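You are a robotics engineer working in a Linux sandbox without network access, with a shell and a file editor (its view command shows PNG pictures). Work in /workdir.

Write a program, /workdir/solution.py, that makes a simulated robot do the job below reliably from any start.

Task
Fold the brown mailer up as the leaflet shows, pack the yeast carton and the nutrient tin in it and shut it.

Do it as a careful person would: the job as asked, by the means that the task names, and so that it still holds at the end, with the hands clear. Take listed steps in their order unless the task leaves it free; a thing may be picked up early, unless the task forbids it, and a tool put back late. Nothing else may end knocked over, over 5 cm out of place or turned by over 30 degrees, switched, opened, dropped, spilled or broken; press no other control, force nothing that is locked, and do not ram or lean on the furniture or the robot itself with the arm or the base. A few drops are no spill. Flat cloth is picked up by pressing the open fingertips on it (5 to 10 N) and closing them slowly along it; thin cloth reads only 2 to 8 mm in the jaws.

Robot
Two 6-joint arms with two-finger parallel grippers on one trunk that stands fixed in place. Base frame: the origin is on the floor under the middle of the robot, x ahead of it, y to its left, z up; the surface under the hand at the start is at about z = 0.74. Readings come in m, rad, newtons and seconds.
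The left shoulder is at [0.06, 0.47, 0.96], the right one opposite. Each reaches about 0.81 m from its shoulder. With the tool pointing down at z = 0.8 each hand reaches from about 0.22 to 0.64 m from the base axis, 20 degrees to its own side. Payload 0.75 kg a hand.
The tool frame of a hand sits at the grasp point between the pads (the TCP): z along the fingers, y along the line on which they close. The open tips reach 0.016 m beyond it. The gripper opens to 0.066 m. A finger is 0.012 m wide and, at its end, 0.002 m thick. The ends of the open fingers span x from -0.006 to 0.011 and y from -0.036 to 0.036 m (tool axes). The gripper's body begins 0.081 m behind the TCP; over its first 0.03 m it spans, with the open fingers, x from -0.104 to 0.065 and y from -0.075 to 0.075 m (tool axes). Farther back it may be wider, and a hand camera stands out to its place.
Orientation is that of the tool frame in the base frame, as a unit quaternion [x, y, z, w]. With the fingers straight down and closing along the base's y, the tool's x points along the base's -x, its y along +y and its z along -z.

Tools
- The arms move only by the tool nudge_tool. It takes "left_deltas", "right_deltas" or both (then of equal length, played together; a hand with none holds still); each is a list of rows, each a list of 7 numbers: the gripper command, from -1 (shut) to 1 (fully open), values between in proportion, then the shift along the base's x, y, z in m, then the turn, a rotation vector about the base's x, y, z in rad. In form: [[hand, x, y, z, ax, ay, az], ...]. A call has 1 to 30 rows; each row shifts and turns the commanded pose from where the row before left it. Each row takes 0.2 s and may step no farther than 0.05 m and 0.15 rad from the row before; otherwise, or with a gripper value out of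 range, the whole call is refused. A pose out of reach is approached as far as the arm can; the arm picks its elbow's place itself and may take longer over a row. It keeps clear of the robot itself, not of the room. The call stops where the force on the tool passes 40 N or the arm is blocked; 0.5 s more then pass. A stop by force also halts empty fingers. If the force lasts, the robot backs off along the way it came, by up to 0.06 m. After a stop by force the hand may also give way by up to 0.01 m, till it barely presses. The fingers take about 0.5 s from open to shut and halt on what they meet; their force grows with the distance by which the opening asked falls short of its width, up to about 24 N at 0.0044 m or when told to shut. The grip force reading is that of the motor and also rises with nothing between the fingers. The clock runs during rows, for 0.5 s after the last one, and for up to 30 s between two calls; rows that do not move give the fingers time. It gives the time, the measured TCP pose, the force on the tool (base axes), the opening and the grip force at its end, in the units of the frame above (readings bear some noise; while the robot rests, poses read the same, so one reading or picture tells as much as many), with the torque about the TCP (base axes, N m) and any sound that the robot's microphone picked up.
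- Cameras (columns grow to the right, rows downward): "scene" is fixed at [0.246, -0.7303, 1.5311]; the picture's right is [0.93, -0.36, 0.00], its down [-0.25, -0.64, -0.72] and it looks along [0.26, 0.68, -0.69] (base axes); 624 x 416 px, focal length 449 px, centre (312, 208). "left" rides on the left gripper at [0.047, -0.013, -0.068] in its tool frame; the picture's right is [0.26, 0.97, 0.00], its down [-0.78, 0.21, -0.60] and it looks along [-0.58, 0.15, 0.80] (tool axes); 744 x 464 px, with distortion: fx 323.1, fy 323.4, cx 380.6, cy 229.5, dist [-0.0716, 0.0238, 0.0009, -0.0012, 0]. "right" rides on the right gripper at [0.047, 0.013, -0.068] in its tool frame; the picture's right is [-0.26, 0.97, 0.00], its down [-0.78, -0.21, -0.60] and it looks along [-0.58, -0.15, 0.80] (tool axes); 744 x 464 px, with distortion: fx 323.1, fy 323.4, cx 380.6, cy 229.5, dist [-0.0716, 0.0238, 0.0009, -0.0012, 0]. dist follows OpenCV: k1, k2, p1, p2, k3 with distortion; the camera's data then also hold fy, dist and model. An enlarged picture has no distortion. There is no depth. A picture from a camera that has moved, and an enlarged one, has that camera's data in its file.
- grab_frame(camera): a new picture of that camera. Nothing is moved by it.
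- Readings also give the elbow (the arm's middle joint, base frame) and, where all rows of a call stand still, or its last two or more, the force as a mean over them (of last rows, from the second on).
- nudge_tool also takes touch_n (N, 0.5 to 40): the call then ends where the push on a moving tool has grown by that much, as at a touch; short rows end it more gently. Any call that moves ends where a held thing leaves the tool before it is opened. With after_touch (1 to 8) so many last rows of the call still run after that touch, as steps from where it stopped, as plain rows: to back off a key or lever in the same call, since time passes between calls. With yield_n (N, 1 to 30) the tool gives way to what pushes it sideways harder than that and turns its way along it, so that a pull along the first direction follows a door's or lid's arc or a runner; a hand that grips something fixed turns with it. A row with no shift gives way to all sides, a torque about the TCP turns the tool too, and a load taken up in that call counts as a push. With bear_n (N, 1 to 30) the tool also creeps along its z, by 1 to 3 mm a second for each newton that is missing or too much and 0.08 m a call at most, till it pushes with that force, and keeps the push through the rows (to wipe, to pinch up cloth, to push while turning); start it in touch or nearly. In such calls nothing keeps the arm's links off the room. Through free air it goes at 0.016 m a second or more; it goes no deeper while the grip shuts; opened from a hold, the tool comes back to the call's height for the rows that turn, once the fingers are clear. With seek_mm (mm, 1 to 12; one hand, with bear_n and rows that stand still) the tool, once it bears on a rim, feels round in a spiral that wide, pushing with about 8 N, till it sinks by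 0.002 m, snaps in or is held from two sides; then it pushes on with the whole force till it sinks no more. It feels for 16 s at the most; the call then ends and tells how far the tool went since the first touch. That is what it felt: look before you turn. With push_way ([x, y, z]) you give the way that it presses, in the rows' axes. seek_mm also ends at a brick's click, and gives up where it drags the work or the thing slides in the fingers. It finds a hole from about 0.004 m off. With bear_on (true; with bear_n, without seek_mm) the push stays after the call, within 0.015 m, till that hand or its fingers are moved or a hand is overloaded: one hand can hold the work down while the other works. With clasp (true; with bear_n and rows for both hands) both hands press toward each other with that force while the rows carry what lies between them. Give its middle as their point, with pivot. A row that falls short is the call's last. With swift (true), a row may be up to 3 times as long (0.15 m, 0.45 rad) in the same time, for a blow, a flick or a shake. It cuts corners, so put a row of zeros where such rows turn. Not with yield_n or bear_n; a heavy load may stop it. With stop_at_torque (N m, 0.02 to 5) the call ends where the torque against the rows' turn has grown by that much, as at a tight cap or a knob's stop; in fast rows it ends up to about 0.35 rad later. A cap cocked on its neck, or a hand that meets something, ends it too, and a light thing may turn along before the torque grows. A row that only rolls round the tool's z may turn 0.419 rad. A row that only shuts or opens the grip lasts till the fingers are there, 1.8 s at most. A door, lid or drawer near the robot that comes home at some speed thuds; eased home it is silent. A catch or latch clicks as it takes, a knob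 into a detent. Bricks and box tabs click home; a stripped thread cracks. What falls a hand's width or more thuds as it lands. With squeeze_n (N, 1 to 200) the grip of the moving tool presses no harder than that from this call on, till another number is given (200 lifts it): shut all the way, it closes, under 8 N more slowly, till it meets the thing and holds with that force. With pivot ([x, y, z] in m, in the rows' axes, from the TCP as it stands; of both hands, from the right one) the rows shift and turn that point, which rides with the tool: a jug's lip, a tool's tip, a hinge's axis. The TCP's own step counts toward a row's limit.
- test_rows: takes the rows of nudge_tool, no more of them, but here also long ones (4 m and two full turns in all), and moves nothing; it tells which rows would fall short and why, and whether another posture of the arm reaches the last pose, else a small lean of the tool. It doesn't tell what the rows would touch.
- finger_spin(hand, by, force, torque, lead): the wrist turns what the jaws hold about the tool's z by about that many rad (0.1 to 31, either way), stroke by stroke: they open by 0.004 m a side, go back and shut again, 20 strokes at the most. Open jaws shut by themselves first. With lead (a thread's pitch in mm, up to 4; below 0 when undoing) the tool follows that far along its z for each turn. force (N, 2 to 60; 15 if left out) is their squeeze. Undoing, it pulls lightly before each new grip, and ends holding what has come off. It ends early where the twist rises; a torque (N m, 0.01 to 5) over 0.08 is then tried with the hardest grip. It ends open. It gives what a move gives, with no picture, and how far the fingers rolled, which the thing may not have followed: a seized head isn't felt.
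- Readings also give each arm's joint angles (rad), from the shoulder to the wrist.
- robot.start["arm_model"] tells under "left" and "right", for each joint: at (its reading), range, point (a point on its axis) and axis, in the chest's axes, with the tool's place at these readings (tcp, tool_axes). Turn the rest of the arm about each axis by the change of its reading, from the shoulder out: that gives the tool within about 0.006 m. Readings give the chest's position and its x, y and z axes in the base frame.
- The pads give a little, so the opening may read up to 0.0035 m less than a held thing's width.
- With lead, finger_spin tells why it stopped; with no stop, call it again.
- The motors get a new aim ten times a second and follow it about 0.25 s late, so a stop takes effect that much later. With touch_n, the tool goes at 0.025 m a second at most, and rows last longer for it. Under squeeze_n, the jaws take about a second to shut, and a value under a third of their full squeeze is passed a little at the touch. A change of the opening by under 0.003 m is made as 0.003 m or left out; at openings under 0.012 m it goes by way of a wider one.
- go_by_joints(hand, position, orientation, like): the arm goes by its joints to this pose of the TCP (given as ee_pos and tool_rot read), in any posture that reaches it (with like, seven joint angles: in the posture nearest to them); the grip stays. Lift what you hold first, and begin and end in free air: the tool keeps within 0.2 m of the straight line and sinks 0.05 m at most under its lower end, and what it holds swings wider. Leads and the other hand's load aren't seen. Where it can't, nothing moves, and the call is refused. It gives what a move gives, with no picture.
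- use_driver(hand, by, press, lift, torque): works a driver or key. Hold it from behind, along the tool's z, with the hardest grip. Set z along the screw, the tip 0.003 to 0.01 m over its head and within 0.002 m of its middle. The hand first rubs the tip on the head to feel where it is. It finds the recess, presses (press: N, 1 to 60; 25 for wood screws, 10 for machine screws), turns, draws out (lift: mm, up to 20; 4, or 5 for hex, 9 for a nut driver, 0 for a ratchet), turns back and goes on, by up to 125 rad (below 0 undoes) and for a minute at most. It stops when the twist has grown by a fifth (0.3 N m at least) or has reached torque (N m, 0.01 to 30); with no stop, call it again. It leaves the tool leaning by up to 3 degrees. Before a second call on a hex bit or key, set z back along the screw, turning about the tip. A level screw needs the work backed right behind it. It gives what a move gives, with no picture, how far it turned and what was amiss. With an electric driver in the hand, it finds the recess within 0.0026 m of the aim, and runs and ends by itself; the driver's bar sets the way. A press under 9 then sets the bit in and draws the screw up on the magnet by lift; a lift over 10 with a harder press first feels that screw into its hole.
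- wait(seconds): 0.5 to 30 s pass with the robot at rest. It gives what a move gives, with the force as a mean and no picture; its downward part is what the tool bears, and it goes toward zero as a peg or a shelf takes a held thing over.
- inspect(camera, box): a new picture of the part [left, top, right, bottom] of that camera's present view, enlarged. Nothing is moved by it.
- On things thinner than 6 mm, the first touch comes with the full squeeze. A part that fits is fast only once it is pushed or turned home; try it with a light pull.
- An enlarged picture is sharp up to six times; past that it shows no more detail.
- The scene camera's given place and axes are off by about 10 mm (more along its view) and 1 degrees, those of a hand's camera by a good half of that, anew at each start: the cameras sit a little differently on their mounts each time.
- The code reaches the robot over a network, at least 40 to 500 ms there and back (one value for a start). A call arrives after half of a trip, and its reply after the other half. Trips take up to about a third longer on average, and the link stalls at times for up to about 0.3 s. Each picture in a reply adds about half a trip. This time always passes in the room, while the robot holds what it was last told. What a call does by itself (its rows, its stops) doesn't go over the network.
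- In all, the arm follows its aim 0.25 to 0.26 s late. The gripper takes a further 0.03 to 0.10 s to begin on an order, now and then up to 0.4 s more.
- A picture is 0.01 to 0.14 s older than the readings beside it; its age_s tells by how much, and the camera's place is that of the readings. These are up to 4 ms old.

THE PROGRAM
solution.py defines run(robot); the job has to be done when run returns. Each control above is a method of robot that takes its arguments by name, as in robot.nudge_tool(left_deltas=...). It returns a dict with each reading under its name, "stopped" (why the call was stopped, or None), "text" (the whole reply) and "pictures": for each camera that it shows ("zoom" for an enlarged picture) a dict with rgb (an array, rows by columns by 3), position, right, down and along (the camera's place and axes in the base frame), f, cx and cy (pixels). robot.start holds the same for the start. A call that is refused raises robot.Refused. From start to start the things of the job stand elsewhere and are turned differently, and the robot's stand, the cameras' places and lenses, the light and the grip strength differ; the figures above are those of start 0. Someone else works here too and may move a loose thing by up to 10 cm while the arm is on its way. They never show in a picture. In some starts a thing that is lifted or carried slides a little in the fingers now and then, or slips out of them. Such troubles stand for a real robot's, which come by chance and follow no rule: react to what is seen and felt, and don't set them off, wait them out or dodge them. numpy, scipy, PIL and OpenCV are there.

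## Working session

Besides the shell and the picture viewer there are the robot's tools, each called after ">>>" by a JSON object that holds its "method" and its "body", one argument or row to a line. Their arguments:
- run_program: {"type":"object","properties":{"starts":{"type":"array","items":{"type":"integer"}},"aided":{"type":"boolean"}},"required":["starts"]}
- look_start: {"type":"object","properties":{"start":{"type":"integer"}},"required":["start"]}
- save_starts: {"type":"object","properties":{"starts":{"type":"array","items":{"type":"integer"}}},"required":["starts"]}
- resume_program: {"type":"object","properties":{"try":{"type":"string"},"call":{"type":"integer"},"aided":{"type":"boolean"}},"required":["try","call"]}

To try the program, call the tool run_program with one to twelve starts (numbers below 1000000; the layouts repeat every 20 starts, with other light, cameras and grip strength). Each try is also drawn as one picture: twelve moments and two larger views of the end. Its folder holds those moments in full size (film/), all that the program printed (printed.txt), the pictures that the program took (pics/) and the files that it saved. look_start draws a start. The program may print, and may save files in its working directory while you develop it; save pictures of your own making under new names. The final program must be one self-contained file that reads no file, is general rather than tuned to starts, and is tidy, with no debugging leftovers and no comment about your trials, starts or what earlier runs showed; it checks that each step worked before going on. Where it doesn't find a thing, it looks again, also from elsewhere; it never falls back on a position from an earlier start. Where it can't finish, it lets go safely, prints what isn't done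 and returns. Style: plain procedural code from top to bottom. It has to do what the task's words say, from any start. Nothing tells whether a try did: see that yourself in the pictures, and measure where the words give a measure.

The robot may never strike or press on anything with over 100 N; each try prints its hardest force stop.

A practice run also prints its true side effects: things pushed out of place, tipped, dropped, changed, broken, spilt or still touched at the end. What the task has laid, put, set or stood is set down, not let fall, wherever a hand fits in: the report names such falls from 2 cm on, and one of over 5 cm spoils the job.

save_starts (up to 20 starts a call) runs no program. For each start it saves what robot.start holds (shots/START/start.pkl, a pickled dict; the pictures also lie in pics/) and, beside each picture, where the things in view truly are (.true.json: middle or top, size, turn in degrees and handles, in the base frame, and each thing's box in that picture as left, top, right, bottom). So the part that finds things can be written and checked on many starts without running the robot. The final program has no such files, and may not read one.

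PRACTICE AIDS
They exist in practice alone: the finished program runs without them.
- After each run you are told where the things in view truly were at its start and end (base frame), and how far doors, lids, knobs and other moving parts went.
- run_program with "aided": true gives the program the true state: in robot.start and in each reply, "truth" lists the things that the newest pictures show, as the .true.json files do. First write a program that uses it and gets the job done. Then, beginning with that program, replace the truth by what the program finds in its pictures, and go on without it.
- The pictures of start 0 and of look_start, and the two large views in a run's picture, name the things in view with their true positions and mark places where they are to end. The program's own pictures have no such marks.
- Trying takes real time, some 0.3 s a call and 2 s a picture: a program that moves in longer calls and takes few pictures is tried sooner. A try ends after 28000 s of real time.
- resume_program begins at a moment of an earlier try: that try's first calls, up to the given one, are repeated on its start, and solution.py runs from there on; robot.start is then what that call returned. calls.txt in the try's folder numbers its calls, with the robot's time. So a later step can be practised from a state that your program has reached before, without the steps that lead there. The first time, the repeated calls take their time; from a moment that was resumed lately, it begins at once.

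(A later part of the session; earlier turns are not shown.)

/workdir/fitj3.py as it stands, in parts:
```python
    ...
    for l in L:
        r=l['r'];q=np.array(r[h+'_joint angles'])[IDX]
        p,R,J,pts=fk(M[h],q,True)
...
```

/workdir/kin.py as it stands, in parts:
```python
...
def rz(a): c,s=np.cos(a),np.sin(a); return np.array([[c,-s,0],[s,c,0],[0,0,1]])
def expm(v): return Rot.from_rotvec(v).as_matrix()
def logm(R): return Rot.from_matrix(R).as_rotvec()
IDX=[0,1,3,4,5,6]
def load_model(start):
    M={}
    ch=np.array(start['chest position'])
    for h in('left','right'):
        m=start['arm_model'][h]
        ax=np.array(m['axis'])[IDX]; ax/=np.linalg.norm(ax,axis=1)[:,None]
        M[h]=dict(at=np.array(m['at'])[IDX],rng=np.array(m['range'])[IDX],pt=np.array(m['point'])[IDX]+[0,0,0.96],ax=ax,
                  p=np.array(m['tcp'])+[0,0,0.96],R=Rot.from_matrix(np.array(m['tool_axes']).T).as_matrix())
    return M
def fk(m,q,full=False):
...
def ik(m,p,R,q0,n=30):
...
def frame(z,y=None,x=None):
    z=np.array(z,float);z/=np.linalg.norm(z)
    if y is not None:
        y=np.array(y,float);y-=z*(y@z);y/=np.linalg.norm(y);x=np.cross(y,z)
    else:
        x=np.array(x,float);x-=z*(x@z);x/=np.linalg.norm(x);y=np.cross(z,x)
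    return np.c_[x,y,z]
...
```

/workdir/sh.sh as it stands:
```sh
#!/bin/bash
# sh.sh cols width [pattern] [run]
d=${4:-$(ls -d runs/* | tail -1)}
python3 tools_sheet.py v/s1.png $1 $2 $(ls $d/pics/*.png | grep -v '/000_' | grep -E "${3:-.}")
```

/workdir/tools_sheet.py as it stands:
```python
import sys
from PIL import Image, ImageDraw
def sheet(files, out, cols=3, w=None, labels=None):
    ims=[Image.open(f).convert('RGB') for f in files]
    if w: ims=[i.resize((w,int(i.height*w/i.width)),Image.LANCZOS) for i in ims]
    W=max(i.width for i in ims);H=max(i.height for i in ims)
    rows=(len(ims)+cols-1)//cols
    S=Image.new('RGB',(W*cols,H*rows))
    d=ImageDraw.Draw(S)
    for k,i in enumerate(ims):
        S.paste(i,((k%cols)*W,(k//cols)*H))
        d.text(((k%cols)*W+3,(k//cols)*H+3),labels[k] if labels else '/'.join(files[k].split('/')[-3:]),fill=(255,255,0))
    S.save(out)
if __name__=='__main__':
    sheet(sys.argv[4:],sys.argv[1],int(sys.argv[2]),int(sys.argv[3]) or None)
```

>>> {"method": "run_program", "body": {
  "starts": [8],
  "aided": true
}}

```text
start 8: the program ran to its end; ended at 70 s after 43 calls; force stops 0; side effects: refill is still touched; picture: runs/011_start8/film.png
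truly, at the start (base frame, m): brown mailer middle [0.305, -0.081, 0.741], turned -76.0 degrees; yeast carton middle [0.403, 0.32, 0.749], turned -151.0 degrees; brown mailer inside top [0.309, -0.08, 0.743], turned -76.0 degrees; nutrient tin middle [0.398, -0.376, 0.749], turned -137.0 degrees; brown mailer left back ear middle [0.364, 0.055, 0.741], turned to 0.0 degrees (shut 90.0, open 0.0); brown mailer left inner wall middle [0.257, 0.104, 0.741], turned to 0.0 degrees (shut 90.0, open 0.0); brown mailer left wall top middle [0.266, 0.072, 0.741], turned to 0.0 degrees (shut 90.0, open 0.0); brown mailer left outer wall middle [0.274, 0.039, 0.741], turned to 0.0 degrees (shut 90.0, open 0.0); brown mailer right inner wall middle [0.352, -0.267, 0.741], turned to 0.0 degrees (shut 90.0, open 0.0); brown mailer left lid wing middle [0.457, 0.066, 0.741], turned to 0.0 degrees (shut 90.0, open 0.0); brown mailer right wall top middle [0.344, -0.234, 0.741], turned to 0.0 degrees (shut 90.0, open 0.0); brown mailer right outer wall middle [0.336, -0.201, 0.741], turned to 0.0 degrees (shut 90.0, open 0.0); brown mailer right back ear middle [0.422, -0.173, 0.741], turned to 0.0 degrees (shut 90.0, open 0.0); brown mailer right front ear middle [0.246, -0.218, 0.741], turned to -0.0 degrees (shut 90.0, open 0.0); brown mailer back wall middle [0.394, -0.059, 0.741], turned to -0.0 degrees (shut 90.0, open 0.0); brown mailer left front ear middle [0.188, 0.01, 0.741], turned to -0.0 degrees (shut 90.0, open 0.0)
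truly, at the end (base frame, m): brown mailer middle [0.305, -0.08, 0.741], turned -76.0 degrees; yeast carton middle [0.403, 0.32, 0.749], turned -151.0 degrees; brown mailer inside top [0.309, -0.079, 0.743], turned -76.0 degrees; nutrient tin middle [0.398, -0.376, 0.749], turned -137.0 degrees; brown mailer left outer wall middle [0.274, 0.04, 0.742], turned to 0.1 degrees (shut 90.0, open 0.0); brown mailer left wall top middle [0.265, 0.073, 0.742], turned to -0.0 degrees (shut 90.0, open 0.0); brown mailer right outer wall middle [0.336, -0.2, 0.742], turned to 0.4 degrees (shut 90.0, open 0.0); brown mailer left back ear middle [0.363, 0.056, 0.742], turned to 0.0 degrees (shut 90.0, open 0.0); brown mailer right wall top middle [0.344, -0.233, 0.742], turned to -0.1 degrees (shut 90.0, open 0.0); brown mailer left front ear middle [0.188, 0.011, 0.742], turned to 0.0 degrees (shut 90.0, open 0.0); brown mailer left inner wall middle [0.257, 0.105, 0.742], turned to -0.0 degrees (shut 90.0, open 0.0); brown mailer right front ear middle [0.246, -0.216, 0.742], turned to -0.0 degrees (shut 90.0, open 0.0); brown mailer right back ear middle [0.422, -0.171, 0.742], turned to -0.0 degrees (shut 90.0, open 0.0); brown mailer back wall middle [0.394, -0.057, 0.742], turned to 0.0 degrees (shut 90.0, open 0.0); brown mailer right inner wall middle [0.352, -0.265, 0.742], turned to -0.0 degrees (shut 90.0, open 0.0); brown mailer front wall middle [0.216, -0.103, 0.742], turned to 0.0 degrees (shut 90.0, open 0.0)
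truly, parts that move: brown mailer left back ear turns from 90 (shut) to 0 (open) degrees: 0 at the start, 0 to 0 on the way, 0 at the end; brown mailer left inner wall turns from 90 (shut) to 0 (open) degrees: 0 at the start, 0 to 0 on the way, -0 at the end; brown mailer left wall top turns from 90 (shut) to 0 (open) degrees: 0 at the start, 0 to 0 on the way, -0 at the end; brown mailer left outer wall turns from 90 (shut) to 0 (open) degrees: 0 at the start, 0 to 0.1 on the way, 0.1 at the end; brown mailer right inner wall turns from 90 (shut) to 0 (open) degrees: 0 at the start, 0 to 0 on the way, -0 at the end; brown mailer left lid wing turns from 90 (shut) to 0 (open) degrees: 0 at the start, 0 to 0 on the way, 0 at the end; brown mailer right wall top turns from 90 (shut) to 0 (open) degrees: 0 at the start, -0.1 to 0 on the way, -0.1 at the end; brown mailer right outer wall turns from 90 (shut) to 0 (open) degrees: 0 at the start, 0 to 0.4 on the way, 0.4 at the end
lifted #23 r[   4.9 -186.6   52.2][-0.5, -1.5, -8.9]  @[0.305, -0.08, 0.741] -76.0 t0
a #25 r[   0.4 -130.1   56.7][-7.1, -6.0, 4.2]  @[0.305, -0.08, 0.741] -76.0 t0
b #27 r[   1.  -111.3   56.7][-7.1, -6.5, 3.4]  @[0.305, -0.08, 0.741] -76.0 t0
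-0.085 #29 r[  2.1 -85.7  53.2][-5.6, -5.2, 5.2]  @[0.305, -0.08, 0.741] -76.0 t0
back #31 r[   1.7 -134.5   56.1][9.5, 6.3, -7.4]  @[0.305, -0.08, 0.741] -76.0 t0
-0.062 #33 r[ -0.5 -62.4  52. ][-7.2, -7.3, 3.6]  @[0.305, -0.08, 0.741] -76.0 t0
back #35 r[   0.3 -111.5   54.2][7.7, 6.0, -7.9]  @[0.305, -0.08, 0.741] -76.0 t0
-0.045 #37 r[  0.3 -45.   52. ][-6.7, -7.9, 3.4]  @[0.305, -0.08, 0.741] -76.0 t0
back #39 r[  1.4 -93.4  53.3][8.1, 7.6, -7.4]  @[0.305, -0.08, 0.741] -76.0 t0
-0.03 #41 r[ -0.  -30.9  52.3][-6.8, -8.6, 3.9]  @[0.305, -0.08, 0.741] -76.0 t0
back #43 r[  1.4 -76.2  50.8][8.7, 8.2, -7.5]  @[0.305, -0.08, 0.741] -76.0 t0
```

```bash
cd /workdir; ./sh.sh 4 470
```

```text
(no output)
```

View /workdir/v/s1.png

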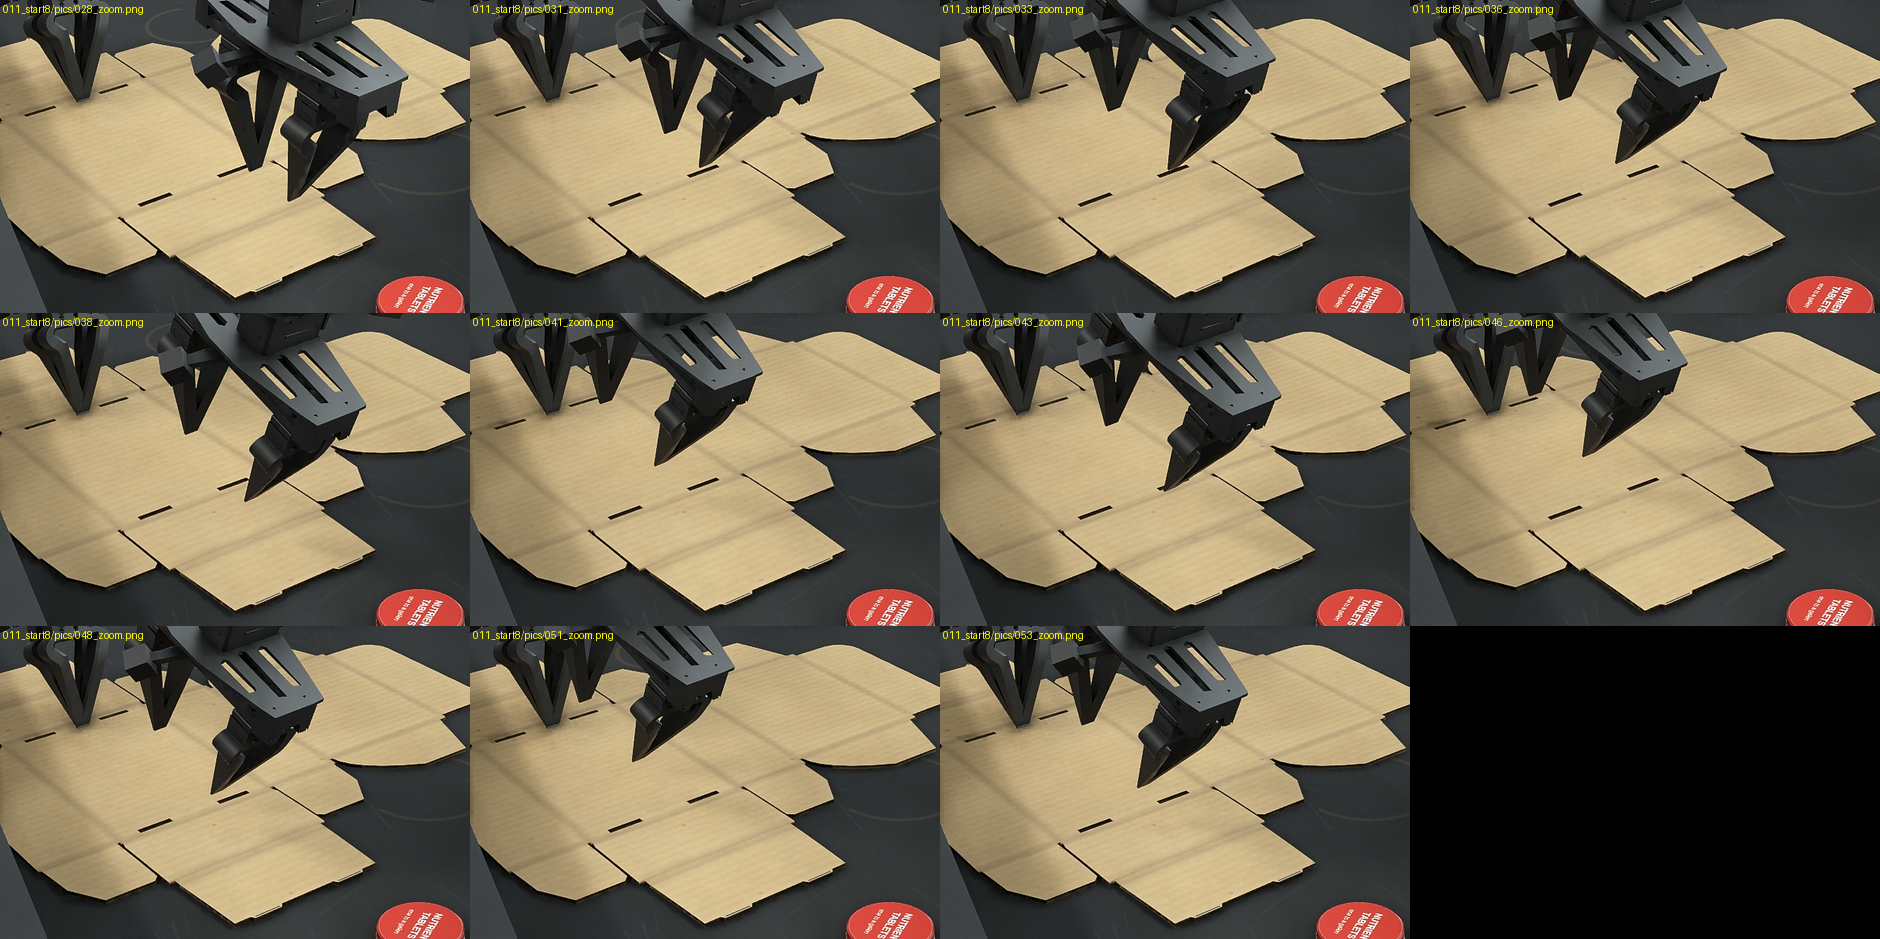

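```bash
cd /workdir; cat > lg.py <<'E'
import sys,glob; from dev import *
np.set_printoptions(precision=1,suppress=True,linewidth=200)
d=glob.glob('runs/%03d*'%int(sys.argv[1]))[0];Lg=pickle.load(open(d+'/log.pkl','rb'));h=sys.argv[2]
for i,l in list(enumerate(Lg))[int(sys.argv[3]):int(sys.argv[4])]:
    r=l['r'];R=Rot.from_quat(r[h+'_tool_rot']).as_matrix();p=np.array(r[h+'_ee_pos'])+R@TIP
    print(i,r['time'],(p-[0,0,0.74])*1000,(l['cmd'][h][0]-r[h+'_ee_pos'])*1000,r[h+'_force'],r[h+'_finger_gap'],r[h+'_finger_force'],np.degrees(np.arccos(-R[2,2])).round(1))
E
python3 lg.py 11 right 8 23; python3 lg.py 10 right 9 20
```

```text
8 13.5 [ 347.1 -270.1   29.2] [ 2.1  0.7 -8.2] [1.3, 0.8, 5.3] 0.066 0.1 12.2
9 14.8 [ 347.3 -270.2   12.6] [ 1.5  0.5 -7.6] [2.6, 0.8, 4.9] 0.066 0.1 12.2
10 16.0 [ 347.3 -268.7   12. ] [ 5.   3.4 -4.8] [-8.0, -5.7, 3.3] 0.066 0.0 12.1
11 17.2 [ 350.2 -266.6   13. ] [ 5.3  2.4 -4.2] [-8.5, -5.4, 3.4] 0.066 0.0 12.1
12 18.4 [ 351.4 -267.3   14.1] [11.5  4.   7.3] [-3.1, 0.5, -7.7] 0.066 0.1 12.2
13 19.7 [ 354.3 -266.7   13.2] [ 4.5  1.1 -5.5] [-4.5, -3.3, 6.1] 0.066 0.0 12.1
14 20.9 [ 354.5 -266.6   11. ] [ 4.1  1.2 -4.8] [-4.7, -2.4, 5.6] 0.066 0.1 12.1
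15 22.1 [ 354.6 -266.7    9. ] [ 4.   1.3 -4.4] [-4.5, -1.8, 5.3] 0.066 0.0 12.1
16 23.4 [ 354.2 -266.7    8.3] [ 4.4  1.3 -5.2] [-6.3, -2.9, 7.2] 0.066 0.0 12.1
17 24.6 [ 354.4 -266.8    8.3] [ 4.2  1.4 -6.7] [-7.0, -2.8, 11.2] 0.066 0.2 12.2
18 25.8 [ 354.4 -266.7    8.2] [ 4.2  1.3 -8.1] [-8.7, -7.0, 18.1] 0.066 0.1 12.2
19 27.0 [ 354.5 -266.8    8.3] [ 3.5  1.1 -4.6] [-5.6, -3.2, 9.7] 0.066 0.1 12.2
20 34.1 [ 357.1 -272.9    6.4] [ 0.9  7.1 -2.8] [-1.6, -8.0, 3.2] 0.0432 3.7 11.9
21 37.7 [ 354.9 -259.9   52.2] [7.2 6.3 9.2] [-0.5, -1.5, -8.9] 0.0367 0.0 12.0
22 41.6 [ 336.9 -206.1   56.7] [ 5.3  4.1 -3.1] [-7.1, -6.0, 4.2] 0.0367 0.1 19.5
9 14.8 [ 353.5 -265.9   12.2] [ 3.3  2.8 -5.2] [-6.4, -3.4, 2.7] 0.066 0.1 12.0
10 16.0 [ 352.5 -265.9    9.8] [ 4.2  3.  -4.4] [-6.9, -5.9, 4.5] 0.066 0.0 11.9
11 17.2 [ 351.9 -266.2    8. ] [ 4.6  3.3 -4.1] [-7.4, -4.5, 5.4] 0.066 0.0 12.0
12 18.5 [ 352.  -266.1    7.9] [ 4.5  3.2 -5.6] [-8.4, -7.0, 14.1] 0.066 0.0 12.0
13 19.7 [ 352.1 -266.1    7.8] [ 4.4  3.2 -7. ] [-9.2, -7.6, 16.7] 0.066 0.1 12.0
14 20.9 [ 352.3 -266.2    8. ] [ 2.8  2.  -5.2] [-8.5, -4.9, 10.6] 0.066 0.1 12.1
15 27.9 [ 354.9 -272.     6.3] [ 0.2  7.7 -3.6] [-0.8, -7.7, 4.9] 0.0462 4.0 11.7
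16 30.6 [ 354.2 -273.7    8. ] [ 6.1 11.9  8.5] [3.5, -6.7, -8.1] 0.042 5.0 11.6
17 32.8 [ 354.3 -273.4   12.2] [ 6.3 12.3  9.6] [0.2, -8.7, -9.5] 0.042 5.0 11.7
18 35.2 [ 354.3 -272.8   18.3] [ 7.2 13.8 11.5] [-0.9, -11.3, -8.9] 0.0418 4.3 11.5
19 38.6 [ 353.6 -268.    36.2] [ 7.1 11.4  9. ] [-0.4, -7.6, -6.6] 0.0382 3.2 11.4
```

```bash
cd /workdir; cat > dev.py <<'E'
import numpy as np, pickle, json, glob, copy
from kin import *
np.set_printoptions(precision=4,suppress=True,linewidth=160)
S={};LOG=[];STATES={};RB=[None]
H=('left','right')
TIP=np.array([0,0,0.016])
HY=np.array([3,16,6,3,5,3])*1e-3
THR=np.array([1.2,1.2,1.5,3,2.5,6])*1e-3
KJ=np.array([43,120,227,10.4,37,10.4])
def init(robot,run=None,call=None):
    RB[0]=robot
    if run:
        S.update(pickle.load(open(glob.glob('/workdir/runs/%03d*/states.pkl'%run)[0],'rb'))[call]);return
    S['r']=robot.start;S['n']=0
    S['M']=load_model(robot.start);S['scene']={k:v for k,v in robot.start['pictures']['scene'].items() if k!='rgb'}
    S['cmd']={h:pose(h) for h in H}
    S['g']={h:1. for h in H}
    S['truth']={};upd(robot.start)
    S['bias']={h:np.array([0,10,-8,0,0,0])*1e-3 for h in H}
    S['dir']={h:np.zeros(6) for h in H}
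    S['q']={h:qnow(h) for h in H};S['qc']={h:qnow(h) for h in H};S['qh']={h:qnow(h) for h in H}
    S['want']={h:tip(h) for h in H}
def mark():
    S['r']={k:v for k,v in S['r'].items() if k not in('pictures','truth')};STATES[S['n']]=copy.deepcopy(S)
def upd(r):
    for t in r.get('truth',[]): S['truth'][t['name'].replace('brown mailer ','')]=t
    S['seen']=[t['name'].replace('brown mailer ','') for t in r.get('truth',[])]
def pose(h):
    r=S['r'];return np.array(r[h+'_ee_pos']),Rot.from_quat(r[h+'_tool_rot']).as_matrix()
def tip(h):
    p,R=pose(h);return p+R@TIP,R
def joints(h): return np.array(S['r'][h+'_joint angles'])[IDX]
def qnow(h): return ik(S['M'][h],*pose(h),joints(h))[0]
def send(paths,**kw):
    n=max(len(v) for v in paths.values())
    for k in range(0,n,30):
        args={}
        for h,path in paths.items():
            path=list(path)+[path[-1]]*(n-len(path));rows=[]
            for p,R,g in path[k:k+30]:
                p0,R0=S['cmd'][h]
                rows.append([float(g),*map(float,p-p0),*map(float,logm(R@R0.T))]);S['cmd'][h]=(np.array(p),R);S['g'][h]=g
            args[h+'_deltas']=rows
        r=RB[0].nudge_tool(**args,**kw);S['r']=r;upd(r);S['n']+=1
        LOG.append(dict(n=S['n'],cmd=dict(S['cmd']),want=dict(S['want']),r={k:v for k,v in r.items() if k not in('pictures','truth')}))
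        if r['stopped']:
            print('STOP',S['n'],r['stopped'][:100])
            for h in paths:
                S['cmd'][h]=pose(h);S['q'][h]=qnow(h);S['qc'][h]=qnow(h);S['qh'][h]=qnow(h);S['want'][h]=tip(h);S['dir'][h]=np.zeros(6)
            mark();break
        mark()
    return r
def line(frm,p=None,R=None,g=None,step=0.03,astep=0.1,n=None):
    p0,R0,g0=frm
    p=p0 if p is None else np.array(p,float);R=R0 if R is None else R;g=g0 if g is None else g
    w=logm(R@R0.T)
    n=n or max(1,int(np.ceil(max(np.linalg.norm(p-p0)/step,np.linalg.norm(w)/astep))))
    return [(p0+(p-p0)*(i+1)/n,expm(w*(i+1)/n)@R0,g) for i in range(n)]
def chain(h,*wps,step=0.03):
    out=[]
    for w in wps:
        w=list(w)+[None]*(3-len(w));out+=line(out[-1] if out else (*S['want'][h],S['g'][h]),*w[:3],step=w[3] if len(w)>3 else step)
    return out
def follow(paths,free=False,**kw):
    out={};moved={}
    for h,path in paths.items():
        m=S['M'][h];out[h]=[];q=S['q'][h];s=S['dir'][h];last=S['cmd'][h];qc=S['qc'][h];qh=qnow(h) if free else S['qh'][h];mv=np.zeros(6,bool)
        for p,R,g in path:
            q,e=ik(m,p-R@TIP,R,q)
            if e>1e-4 or (q<m['rng'][:,0]).any() or (q>m['rng'][:,1]).any(): print('UNREACH',h,p,q,e)
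            a=(np.abs(q-qh)>THR)|((q-qh)*s>0)&(not free or mv);mv|=a
            s=np.where(a,np.sign(q-qh),s);qh=np.where(a,q,qh);qc=np.where(a,q+S['bias'][h]+HY*s,qc)
            pc,Rc=fk(m,qc);out[h]+=line((*last,g),pc,Rc,g,0.049,0.149);last=(pc,Rc)
        S['q'][h]=q;S['dir'][h]=s;S['want'][h]=path[-1][:2];S['qc'][h]=qc;S['qh'][h]=qh;moved[h]=mv
    r=send(out,**kw)
    if free and not r['stopped']:
        for h in paths: S['bias'][h]=S['bias'][h]+moved[h]*np.clip(S['qh'][h]-qnow(h),-0.02,0.02)*0.6
        mark()
    return r
def settle(hs,tol=0.0013,n=4):
    for k in range(n):
        paths={h:[(*S['want'][h],S['g'][h])] for h in hs if np.linalg.norm(S['want'][h][0]-tip(h)[0])>tol}
        if not paths: break
        follow(paths,True)
    return [((S['want'][h][0]-tip(h)[0])*1000).round(1) for h in hs],k
def go(h,p=None,R=None,g=None,step=0.03,free=False,**kw): return follow({h:chain(h,(p,R,g),step=step)},free,**kw)
def grip(h,g,n=1,**kw): return send({h:[(*S['cmd'][h],g)]*n},**kw)
def land(h,step=0.0015,n=20):
    for i in range(n):
        p,R=S['want'][h];go(h,p-[0,0,step]);lag=tip(h)[0][2]-S['want'][h][0][2]
        if i==0: l0=min(lag,0.001)
        if lag-l0>0.0018: break
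    return i
def press(h,F,g=None):
    m=S['M'][h];q=qnow(h);p,R,J,_=fk(m,q,True);tau=J.T@np.r_[F,np.cross(R@TIP,F)]
    s=np.clip(tau/[1,0.3,2,1,1,1],-1,1)*[0,1,1,0,0,0]
    S['qc'][h]=q+S['bias'][h]+HY*s+tau/KJ;pc,Rc=fk(m,S['qc'][h])
    S['q'][h]=q;S['qh'][h]=q;S['want'][h]=tip(h);S['dir'][h]=s
    return send({h:line((*S['cmd'][h],S['g'][h]),pc,Rc,g,step=0.006)})
def grab(c):
    S['n']+=1;r=RB[0].grab_frame(camera=c);upd(r);mark();return r['pictures'][c]
def zoom(c,box):
    S['n']+=1;r=RB[0].inspect(camera=c,box=[int(b) for b in box]);upd(r);mark();return r['pictures']['zoom']
def proj(pic,P):
    d=np.array(P)-pic['position'];z=d@np.array(pic['along'])
    return np.stack([pic['cx']+pic['f']*(d@np.array(pic['right']))/z,pic['cy']+pic['f']*(d@np.array(pic['down']))/z],-1)
def zoom_at(P,w=104):
    c=proj(S['scene'],P);h=w*2/3
    l=np.clip(c[0]-w/2,0,624-w);t=np.clip(c[1]-h/2,0,416-h)
    return zoom('scene',[l,t,l+w,t+h])
def save(): pickle.dump(LOG,open('log.pkl','wb'));pickle.dump(STATES,open('states.pkl','wb'))
def box():
    T=S['truth'];t=T['brown mailer'];return np.array(t['centre'])*[1,1,0]+[0,0,0.74],rz(np.radians(t['yaw']+90))
def W(u,v,z=0):
    c,R=box();return c+R@[u,v,z]
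def L(p):
    c,R=box();return R.T@(p-c)
def ori(az,tilt,roll=0):
    "tool pointing down, leaning by tilt so that it points toward azimuth az (box frame, deg); roll 0: closing axis in the lean plane"
    a=np.radians(az);t=np.radians(tilt);d=np.array([np.cos(a),np.sin(a),0])
    z=d*np.sin(t)+[0,0,-np.cos(t)]
    return box()[1]@frame(z,y=d*np.cos(t)+[0,0,np.sin(t)])@rz(np.radians(roll))
SHORT={'front wall':'F','back wall':'B','lid':'Lid','tuck flap':'Tk'}
def angs():
    o=[]
    for n in S['seen']:
        t=S['truth'][n]
        if 'now' in t and abs(t['now'])>0.35: o.append('%s=%.1f'%(SHORT.get(n,''.join(w[0] for w in n.split()[:3])),t['now']))
    m=S['truth']['brown mailer']
    return ' '.join(sorted(o))+' @%s %d t%s'%(m['centre'][:2],m['yaw'],m['tilt'])
def rep(tag,*hs):
    print(tag,'#%d'%S['n'],*[h[0]+str((L(tip(h)[0])*1000).round().astype(int))+str(np.round(S['r'][h+'_force']).astype(int))+'g%.0f/%.0f'%(S['r'][h+'_finger_gap']*1000,S['r'][h+'_finger_force']) for h in hs],angs())
E
cat > solution.py <<'E'
import sys; sys.path.insert(0,'/workdir')
from dev import *
def run(robot):
    init(robot)
    RR=ori(90,12);RL=ori(-90,8,180)
    follow({'right':chain('right',(W(0,-0.192,0.03),RR,1)),'left':chain('left',(W(0,0.075,0.03),RL,-1))},True)
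    follow({'right':chain('right',(W(0,-0.192,0.014))),'left':chain('left',(W(0,0.075,0.010)))},True) if 0 else None
    follow({'right':chain('right',(W(0,-0.192,0.014),)),'left':chain('left',(W(0,0.075,0.010),))},True)
    print(settle(H))
    land('left');press('left',[0,0,-8])
    land('right');press('right',[0,0,-0.5]);rep('press',*H)
    p=tip('right')[0]
    grip('right',0.1,6,squeeze_n=6);rep('close',*H)
    def look(t): zoom_at(W(0,-0.15,0.04),170);rep(t,'right')
    for z,dv in ((3,0),(8,0),(15,1),(30,5),(45,13),(55,25),(62,40),(64,55)):
        go('right',p+box()[1]@[0,dv/1000,z/1000],step=0.003)
        if z>40: look(z)
        else: rep(z,'right')
    go('right',W(0,-0.19,0.08),g=1);look('open')
    save()
E
```

```text
(no output)
```

>>> {"method": "run_program", "body": {
  "starts": [8],
  "aided": true
}}

```text
start 8: the program ran to its end; ended at 53 s after 33 calls; force stops 0; side effects: refill is still touched; picture: runs/012_start8/film.png
truly, at the start (base frame, m): brown mailer middle [0.305, -0.081, 0.741], turned -76.0 degrees; yeast carton middle [0.403, 0.32, 0.749], turned -151.0 degrees; brown mailer inside top [0.309, -0.08, 0.743], turned -76.0 degrees; nutrient tin middle [0.398, -0.376, 0.749], turned -137.0 degrees; brown mailer left back ear middle [0.364, 0.055, 0.741], turned to 0.0 degrees (shut 90.0, open 0.0); brown mailer left inner wall middle [0.257, 0.104, 0.741], turned to 0.0 degrees (shut 90.0, open 0.0); brown mailer left wall top middle [0.266, 0.072, 0.741], turned to 0.0 degrees (shut 90.0, open 0.0); brown mailer left outer wall middle [0.274, 0.039, 0.741], turned to 0.0 degrees (shut 90.0, open 0.0); brown mailer right inner wall middle [0.352, -0.267, 0.741], turned to 0.0 degrees (shut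 90.0, open 0.0); brown mailer left lid wing middle [0.457, 0.066, 0.741], turned to 0.0 degrees (shut 90.0, open 0.0); brown mailer right wall top middle [0.344, -0.234, 0.741], turned to 0.0 degrees (shut 90.0, open 0.0); brown mailer right outer wall middle [0.336, -0.201, 0.741], turned to 0.0 degrees (shut 90.0, open 0.0); brown mailer right back ear middle [0.422, -0.173, 0.741], turned to 0.0 degrees (shut 90.0, open 0.0); brown mailer right front ear middle [0.246, -0.218, 0.741], turned to -0.0 degrees (shut 90.0, open 0.0); brown mailer back wall middle [0.394, -0.059, 0.741], turned to -0.0 degrees (shut 90.0, open 0.0); brown mailer left front ear middle [0.188, 0.01, 0.741], turned to -0.0 degrees (shut 90.0, open 0.0)
truly, at the end (base frame, m): brown mailer middle [0.304, -0.08, 0.741], turned -76.0 degrees; yeast carton middle [0.403, 0.32, 0.749], turned -151.0 degrees; brown mailer inside top [0.308, -0.079, 0.743], turned -76.0 degrees; nutrient tin middle [0.398, -0.376, 0.749], turned -137.0 degrees; brown mailer left outer wall middle [0.274, 0.04, 0.742], turned to 0.0 degrees (shut 90.0, open 0.0); brown mailer left wall top middle [0.266, 0.073, 0.742], turned to -0.0 degrees (shut 90.0, open 0.0); brown mailer right inner wall middle [0.35, -0.265, 0.742], turned to -0.7 degrees (shut 90.0, open 0.0); brown mailer left back ear middle [0.363, 0.056, 0.742], turned to 0.0 degrees (shut 90.0, open 0.0); brown mailer right wall top middle [0.342, -0.233, 0.742], turned to -0.8 degrees (shut 90.0, open 0.0); brown mailer left front ear middle [0.187, 0.012, 0.742], turned to 0.0 degrees (shut 90.0, open 0.0); brown mailer left inner wall middle [0.258, 0.106, 0.742], turned to -0.0 degrees (shut 90.0, open 0.0); brown mailer right outer wall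 middle [0.334, -0.2, 0.742], turned to 0.8 degrees (shut 90.0, open 0.0); brown mailer back wall middle [0.393, -0.058, 0.741], turned to 0.0 degrees (shut 90.0, open 0.0); brown mailer front wall middle [0.215, -0.102, 0.742], turned to 0.0 degrees (shut 90.0, open 0.0); brown mailer right back ear middle [0.42, -0.172, 0.742], turned to 0.0 degrees (shut 90.0, open 0.0); brown mailer right front ear middle [0.244, -0.216, 0.742], turned to -0.0 degrees (shut 90.0, open 0.0)
truly, parts that move: brown mailer left back ear turns from 90 (shut) to 0 (open) degrees: 0 at the start, 0 to 0 on the way, 0 at the end; brown mailer left inner wall turns from 90 (shut) to 0 (open) degrees: 0 at the start, 0 to 0 on the way, -0 at the end; brown mailer left wall top turns from 90 (shut) to 0 (open) degrees: 0 at the start, 0 to 0 on the way, -0 at the end; brown mailer left outer wall turns from 90 (shut) to 0 (open) degrees: 0 at the start, 0 to 0 on the way, 0 at the end; brown mailer right inner wall turns from 90 (shut) to 0 (open) degrees: 0 at the start, -0.7 to 12.6 on the way, -0.7 at the end; brown mailer left lid wing turns from 90 (shut) to 0 (open) degrees: 0 at the start, 0 to 0 on the way, 0 at the end; brown mailer right wall top turns from 90 (shut) to 0 (open) degrees: 0 at the start, -0.8 to 12.8 on the way, -0.8 at the end; brown mailer right outer wall turns from 90 (shut) to 0 (open) degrees: 0 at the start, 0 to 2.1 on the way, 0.8 at the end
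([array([-1.2,  0.3,  0.9]), array([-0.6, -0.9,  0.4])], 3)
press #18 l[-2 78  3][  7 -12  16]g0/16 r[  -1 -192    8][ 0 -1 10]g66/0  @[0.305, -0.081] -76 t0
close #19 l[-2 79  3][  6 -11  19]g0/16 r[   1 -198    7][-2 -8  3]g45/4 row=0.4 @[0.305, -0.081] -76 t0
3 #20 r[  -2 -200    7][ 5 -4 -7]g42/4 row=0.5 @[0.304, -0.08] -76 t0
8 #21 r[  -1 -200   12][ 9 -3 -9]g42/3 riw=0.5 row=2.0 rwt=0.8 @[0.304, -0.08] -76 t0
15 #22 r[  -1 -200   21][ 1 -9 -8]g38/4 riw=4.6 row=2.1 rwt=4.8 @[0.304, -0.08] -76 t0
30 #23 r[  -1 -194   36][ -2 -10  -7]g38/3 riw=12.6 row=1.7 rwt=12.8 @[0.304, -0.08] -76 t0
45 #25 r[  -1 -180   50][-1 -1 -9]g36/0 riw=-0.7 row=0.8 rwt=-0.8 @[0.304, -0.08] -76 t0
55 #27 r[  -1 -168   61][-1 -2 -8]g36/0 riw=-0.7 row=0.8 rwt=-0.8 @[0.304, -0.08] -76 t0
62 #29 r[  -1 -154   69][-1 -1 -9]g36/0 riw=-0.7 row=0.8 rwt=-0.8 @[0.304, -0.08] -76 t0
64 #31 r[  -1 -138   69][-9 -8  2]g36/0 riw=-0.7 row=0.8 rwt=-0.8 @[0.304, -0.08] -76 t0
open #33 r[   2 -191   80][10  6 -6]g66/0 riw=-0.7 row=0.8 rwt=-0.8 @[0.304, -0.08] -76 t0
```

```bash
cd /workdir; ./sh.sh 5 376
```

```text
(no output)
```

View /workdir/v/s1.png

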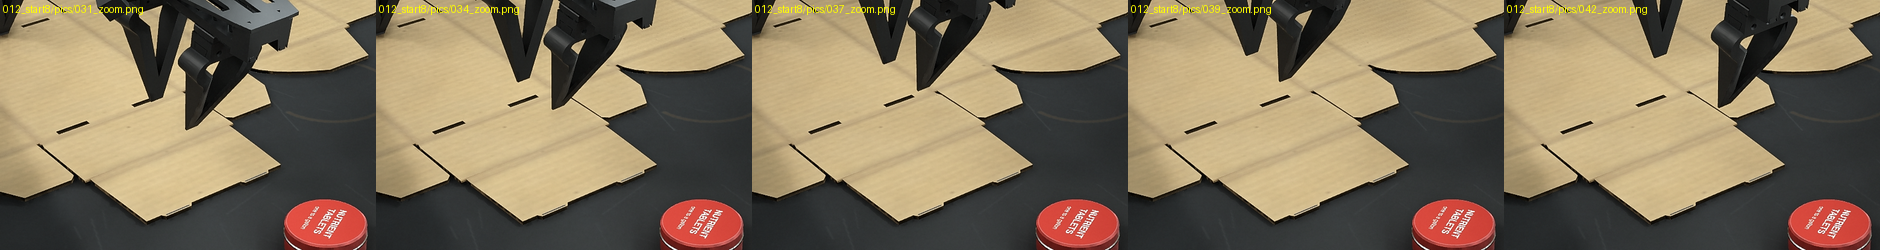

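```bash
cd /workdir; cat > solution.py <<'E'
import sys; sys.path.insert(0,'/workdir')
from dev import *
def run(robot):
    init(robot,12,18)
    p=tip('right')[0]
    grip('right',-0.8,2,squeeze_n=6);rep('close',*H)
    def look(t): zoom_at(W(0,-0.15,0.04),170);rep(t,'right')
    for z,dv in ((3,0),(8,0),(15,1),(30,5),(42,12),(52,24),(58,40),(60,55)):
        go('right',p+box()[1]@[0,dv/1000,z/1000],step=0.003)
        if z>40: look(z)
        else: rep(z,'right')
    go('right',W(0,-0.19,0.08),g=1);look('open')
    save()
E
```

```text
(no output)
```

>>> {"method": "resume_program", "body": {
  "try": "runs/012_start8",
  "call": 18,
  "aided": true
}}

```text
start 8: the program ran to its end; ended at 53 s after 15 calls; force stops 0; side effects: refill is still touched; picture: runs/013_start8/film.png
truly, at the start (base frame, m): brown mailer middle [0.305, -0.081, 0.741], turned -76.0 degrees; yeast carton middle [0.403, 0.32, 0.749], turned -151.0 degrees; brown mailer inside top [0.309, -0.08, 0.743], turned -76.0 degrees; nutrient tin middle [0.398, -0.376, 0.749], turned -137.0 degrees; brown mailer left back ear middle [0.364, 0.055, 0.741], turned to 0.0 degrees (shut 90.0, open 0.0); brown mailer left inner wall middle [0.257, 0.104, 0.741], turned to 0.0 degrees (shut 90.0, open 0.0); brown mailer left wall top middle [0.266, 0.072, 0.741], turned to 0.0 degrees (shut 90.0, open 0.0); brown mailer left outer wall middle [0.274, 0.039, 0.741], turned to 0.0 degrees (shut 90.0, open 0.0); brown mailer right inner wall middle [0.352, -0.267, 0.741], turned to 0.0 degrees (shut 90.0, open 0.0); brown mailer left lid wing middle [0.457, 0.066, 0.741], turned to 0.0 degrees (shut 90.0, open 0.0); brown mailer right wall top middle [0.344, -0.234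, 0.741], turned to 0.0 degrees (shut 90.0, open 0.0); brown mailer right outer wall middle [0.336, -0.201, 0.741], turned to 0.0 degrees (shut 90.0, open 0.0); brown mailer right back ear middle [0.422, -0.173, 0.741], turned to 0.0 degrees (shut 90.0, open 0.0); brown mailer right front ear middle [0.246, -0.218, 0.741], turned to -0.0 degrees (shut 90.0, open 0.0); brown mailer back wall middle [0.394, -0.059, 0.741], turned to -0.0 degrees (shut 90.0, open 0.0); brown mailer left front ear middle [0.188, 0.01, 0.741], turned to -0.0 degrees (shut 90.0, open 0.0)
truly, at the end (base frame, m): brown mailer middle [0.304, -0.08, 0.741], turned -76.0 degrees; yeast carton middle [0.403, 0.32, 0.749], turned -151.0 degrees; brown mailer inside top [0.308, -0.079, 0.743], turned -76.0 degrees; nutrient tin middle [0.398, -0.376, 0.749], turned -137.0 degrees; brown mailer left outer wall middle [0.274, 0.04, 0.742], turned to 0.0 degrees (shut 90.0, open 0.0); brown mailer left wall top middle [0.265, 0.073, 0.742], turned to -0.0 degrees (shut 90.0, open 0.0); brown mailer right inner wall middle [0.35, -0.265, 0.742], turned to 0.7 degrees (shut 90.0, open 0.0); brown mailer left back ear middle [0.363, 0.056, 0.742], turned to 0.0 degrees (shut 90.0, open 0.0); brown mailer right wall top middle [0.342, -0.233, 0.742], turned to -1.2 degrees (shut 90.0, open 0.0); brown mailer left front ear middle [0.187, 0.012, 0.742], turned to 0.0 degrees (shut 90.0, open 0.0); brown mailer left inner wall middle [0.257, 0.106, 0.742], turned to -0.0 degrees (shut 90.0, open 0.0); brown mailer right outer wall middle [0.334, -0.2, 0.742], turned to 0.7 degrees (shut 90.0, open 0.0); brown mailer back wall middle [0.393, -0.057, 0.741], turned to 0.0 degrees (shut 90.0, open 0.0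); brown mailer front wall middle [0.215, -0.102, 0.742], turned to 0.0 degrees (shut 90.0, open 0.0); brown mailer right back ear middle [0.42, -0.172, 0.742], turned to 0.0 degrees (shut 90.0, open 0.0); brown mailer right front ear middle [0.244, -0.216, 0.742], turned to 0.0 degrees (shut 90.0, open 0.0)
truly, parts that move: brown mailer left back ear turns from 90 (shut) to 0 (open) degrees: 0 at the start, 0 to 0 on the way, 0 at the end; brown mailer left inner wall turns from 90 (shut) to 0 (open) degrees: 0 at the start, 0 to 0 on the way, -0 at the end; brown mailer left wall top turns from 90 (shut) to 0 (open) degrees: 0 at the start, 0 to 0 on the way, -0 at the end; brown mailer left outer wall turns from 90 (shut) to 0 (open) degrees: 0 at the start, 0 to 0 on the way, 0 at the end; brown mailer right inner wall turns from 90 (shut) to 0 (open) degrees: 0 at the start, 0 to 15.2 on the way, 0.7 at the end; brown mailer left lid wing turns from 90 (shut) to 0 (open) degrees: 0 at the start, 0 to 0 on the way, 0 at the end; brown mailer right wall top turns from 90 (shut) to 0 (open) degrees: 0 at the start, -1.2 to 14.9 on the way, -1.2 at the end; brown mailer right outer wall turns from 90 (shut) to 0 (open) degrees: 0 at the start, 0 to 2.1 on the way, 0.7 at the end
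close #19 l[-2 79  3][  5 -10  19]g0/16 r[   1 -198    7][-1 -8  3]g45/4 row=0.4 @[0.305, -0.081] -76 t0
3 #20 r[  -1 -200    7][ 4 -5 -7]g42/4 row=0.5 @[0.304, -0.08] -76 t0
8 #21 r[  -1 -199   13][10 -3 -9]g42/4 riw=0.7 row=2.0 rwt=0.9 @[0.304, -0.08] -76 t0
15 #22 r[  -2 -200   20][ -1 -10  -8]g39/4 riw=4.3 row=2.1 rwt=4.4 @[0.304, -0.08] -76 t0
30 #23 r[  -1 -195   37][  1 -10  -6]g34/4 riw=15.2 rwt=14.9 @[0.304, -0.08] -76 t0
42 #25 r[   0 -181   49][-1  0 -8]g18/0 riw=0.7 row=0.7 rwt=-1.2 @[0.304, -0.08] -76 t0
52 #27 r[  -1 -170   58][ -1  -1 -10]g7/0 riw=0.7 row=0.7 rwt=-1.2 @[0.304, -0.08] -76 t0
58 #29 r[   0 -155   65][-1 -1 -8]g7/0 riw=0.7 row=0.7 rwt=-1.2 @[0.304, -0.08] -76 t0
60 #31 r[  -1 -138   65][-8 -7  3]g7/0 riw=0.7 row=0.7 rwt=-1.2 @[0.304, -0.08] -76 t0
open #33 r[   3 -192   80][10  5 -7]g66/0 riw=0.7 row=0.7 rwt=-1.2 @[0.304, -0.08] -76 t0
```

```bash
cd /workdir; ./sh.sh 5 376
```

```text
(no output)
```

View /workdir/v/s1.png

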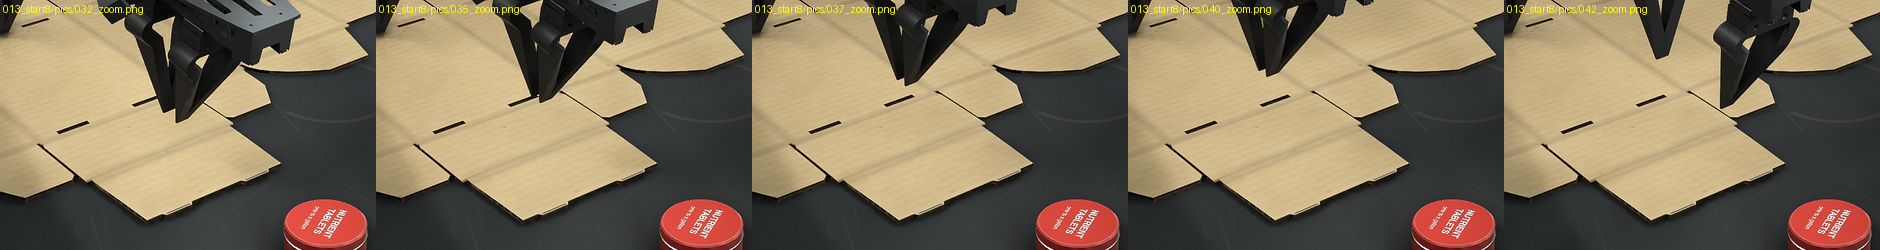

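```bash
cd /workdir; cat > solution.py <<'E'
import sys; sys.path.insert(0,'/workdir')
from dev import *
def mid(p,R,gap): return p+R[:,1]*gap/2
def run(robot):
    init(robot,12,18)
    for t0,t1,sq,step,F in ((10,10,9,0.008,2),(10,-25,6,0.006,2),(8,8,6,0.012,3),(20,20,8,0.008,2),(12,35,8,0.008,2)):
        R=ori(90,t0)
        go('right',tip('right')[0]+[0,0,0.01],g=1,free=True,squeeze_n=200)
        go('right',mid(W(0,-0.2245,0.02),R,0.066),R,1,free=True);go('right',mid(W(0,-0.2245,0.006),R,0.066),free=True);settle(['right'],0.002)
        land('right');press('right',[0,0,-F])
        p=tip('right')[0]-R[:,1]*0.033;p=W(0,-0.2185,L(p)[2])
        grip('right',0.15,1,squeeze_n=sq);rep('close %s'%[t0,t1,sq,step],'right')
        def wp(a):
            R=ori(90,t0+(t1-t0)*a/70);r=0.062;a=np.radians(a)
            return (mid(p+box()[1]@[0,r-r*np.cos(a)+0.003*np.sin(a),r*np.sin(a)-0.004*(1-np.cos(a))],R,0.054),R,None,step)
        for aa in ((10,20,30),(40,50),(60,70)):
            follow({'right':chain('right',*[wp(a) for a in aa])});rep(aa[-1],'right')
        zoom_at(W(0,-0.15,0.04),170)
        go('right',W(0,-0.21,0.08),ori(90,12),g=1);zoom_at(W(0,-0.15,0.04),170);rep('open','right')
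        if S['truth']['right inner wall']['now']>3: break
    save()
E
```

```text
(no output)
```

>>> {"method": "resume_program", "body": {
  "try": "runs/012_start8",
  "call": 18,
  "aided": true
}}

```text
start 8: the program ran to its end; ended at 48 s after 16 calls; force stops 0; side effects: refill is still touched; picture: runs/014_start8/film.png
truly, at the start (base frame, m): brown mailer middle [0.305, -0.081, 0.741], turned -76.0 degrees; yeast carton middle [0.403, 0.32, 0.749], turned -151.0 degrees; brown mailer inside top [0.309, -0.08, 0.743], turned -76.0 degrees; nutrient tin middle [0.398, -0.376, 0.749], turned -137.0 degrees; brown mailer left back ear middle [0.364, 0.055, 0.741], turned to 0.0 degrees (shut 90.0, open 0.0); brown mailer left inner wall middle [0.257, 0.104, 0.741], turned to 0.0 degrees (shut 90.0, open 0.0); brown mailer left wall top middle [0.266, 0.072, 0.741], turned to 0.0 degrees (shut 90.0, open 0.0); brown mailer left outer wall middle [0.274, 0.039, 0.741], turned to 0.0 degrees (shut 90.0, open 0.0); brown mailer right inner wall middle [0.352, -0.267, 0.741], turned to 0.0 degrees (shut 90.0, open 0.0); brown mailer left lid wing middle [0.457, 0.066, 0.741], turned to 0.0 degrees (shut 90.0, open 0.0); brown mailer right wall top middle [0.344, -0.234, 0.741], turned to 0.0 degrees (shut 90.0, open 0.0); brown mailer right outer wall middle [0.336, -0.201, 0.741], turned to 0.0 degrees (shut 90.0, open 0.0); brown mailer right back ear middle [0.422, -0.173, 0.741], turned to 0.0 degrees (shut 90.0, open 0.0); brown mailer right front ear middle [0.246, -0.218, 0.741], turned to -0.0 degrees (shut 90.0, open 0.0); brown mailer back wall middle [0.394, -0.059, 0.741], turned to -0.0 degrees (shut 90.0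, open 0.0); brown mailer left front ear middle [0.188, 0.01, 0.741], turned to -0.0 degrees (shut 90.0, open 0.0)
truly, at the end (base frame, m): brown mailer middle [0.304, -0.079, 0.741], turned -75.0 degrees; yeast carton middle [0.403, 0.32, 0.749], turned -151.0 degrees; brown mailer inside top [0.308, -0.078, 0.743], turned -75.0 degrees; nutrient tin middle [0.398, -0.376, 0.749], turned -137.0 degrees; brown mailer left outer wall middle [0.273, 0.041, 0.742], turned to 0.0 degrees (shut 90.0, open 0.0); brown mailer left wall top middle [0.265, 0.074, 0.742], turned to -0.0 degrees (shut 90.0, open 0.0); brown mailer right inner wall middle [0.351, -0.258, 0.759], turned to 35.1 degrees (shut 90.0, open 0.0); brown mailer left back ear middle [0.363, 0.058, 0.742], turned to 0.0 degrees (shut 90.0, open 0.0); brown mailer left front ear middle [0.187, 0.012, 0.742], turned to 0.0 degrees (shut 90.0, open 0.0); brown mailer right wall top middle [0.344, -0.231, 0.742], turned to 0.4 degrees (shut 90.0, open 0.0); brown mailer left inner wall middle [0.256, 0.106, 0.742], turned to -0.0 degrees (shut 90.0, open 0.0); brown mailer back wall middle [0.394, -0.055, 0.741], turned to 0.0 degrees (shut 90.0, open 0.0); brown mailer front wall middle [0.216, -0.102, 0.742], turned to 0.0 degrees (shut 90.0, open 0.0); brown mailer right outer wall middle [0.336, -0.199, 0.742], turned to 0.0 degrees (shut 90.0, open 0.0); brown mailer right back ear middle [0.422, -0.169, 0.742], turned to 0.0 degrees (shut 90.0, open 0.0); brown mailer right front ear middle [0.246, -0.215, 0.742], turned to 0.0 degrees (shut 90.0, open 0.0)
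truly, parts that move: brown mailer left back ear turns from 90 (shut) to 0 (open) degrees: 0 at the start, 0 to 0 on the way, 0 at the end; brown mailer left inner wall turns from 90 (shut) to 0 (open) degrees: 0 at the start, 0 to 0 on the way, -0 at the end; brown mailer left wall top turns from 90 (shut) to 0 (open) degrees: 0 at the start, 0 to 0 on the way, -0 at the end; brown mailer left outer wall turns from 90 (shut) to 0 (open) degrees: 0 at the start, 0 to 0 on the way, 0 at the end; brown mailer right inner wall turns from 90 (shut) to 0 (open) degrees: 0 at the start, 0 to 71.6 on the way, 35.1 at the end; brown mailer left lid wing turns from 90 (shut) to 0 (open) degrees: 0 at the start, 0 to 0 on the way, 0 at the end; brown mailer right wall top turns from 90 (shut) to 0 (open) degrees: 0 at the start, 0 to 14.3 on the way, 0.4 at the end; brown mailer right outer wall turns from 90 (shut) to 0 (open) degrees: 0 at the start, 0 to 0.1 on the way, 0 at the end
close [10, 10, 9, 0.008] #28 r[   1 -200    5][  3 -10   4]g40/4  @[0.304, -0.08] -76 t0
30 #29 r[   1 -193   35][ -2 -10  -6]g40/4 riw=14.5 rwt=14.3 @[0.304, -0.079] -76 t0
50 #30 r[  -2 -175   55][ -4 -10   0]g39/4 riw=43.0 rwt=11.9 @[0.304, -0.079] -75 t0
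70 #31 r[  -2 -150   65][-5 -5 -4]g38/1 riw=71.4 rwt=10.4 @[0.304, -0.079] -75 t0
open #34 r[   3 -208   81][10  5 -7]g66/0 riw=35.1 rwt=0.4 @[0.304, -0.079] -75 t0
```

```bash
cd /workdir; ./sh.sh 5 376; head -8 $(ls -d runs/* | tail -1)/printed.txt
```

```text
close [10, 10, 9, 0.008] #28 r[   1 -200    5][  3 -10   4]g40/4  @[0.304, -0.08] -76 t0
30 #29 r[   1 -193   35][ -2 -10  -6]g40/4 riw=14.5 rwt=14.3 @[0.304, -0.079] -76 t0
50 #30 r[  -2 -175   55][ -4 -10   0]g39/4 riw=43.0 rwt=11.9 @[0.304, -0.079] -75 t0
70 #31 r[  -2 -150   65][-5 -5 -4]g38/1 riw=71.4 rwt=10.4 @[0.304, -0.079] -75 t0
open #34 r[   3 -208   81][10  5 -7]g66/0 riw=35.1 rwt=0.4 @[0.304, -0.079] -75 t0
```

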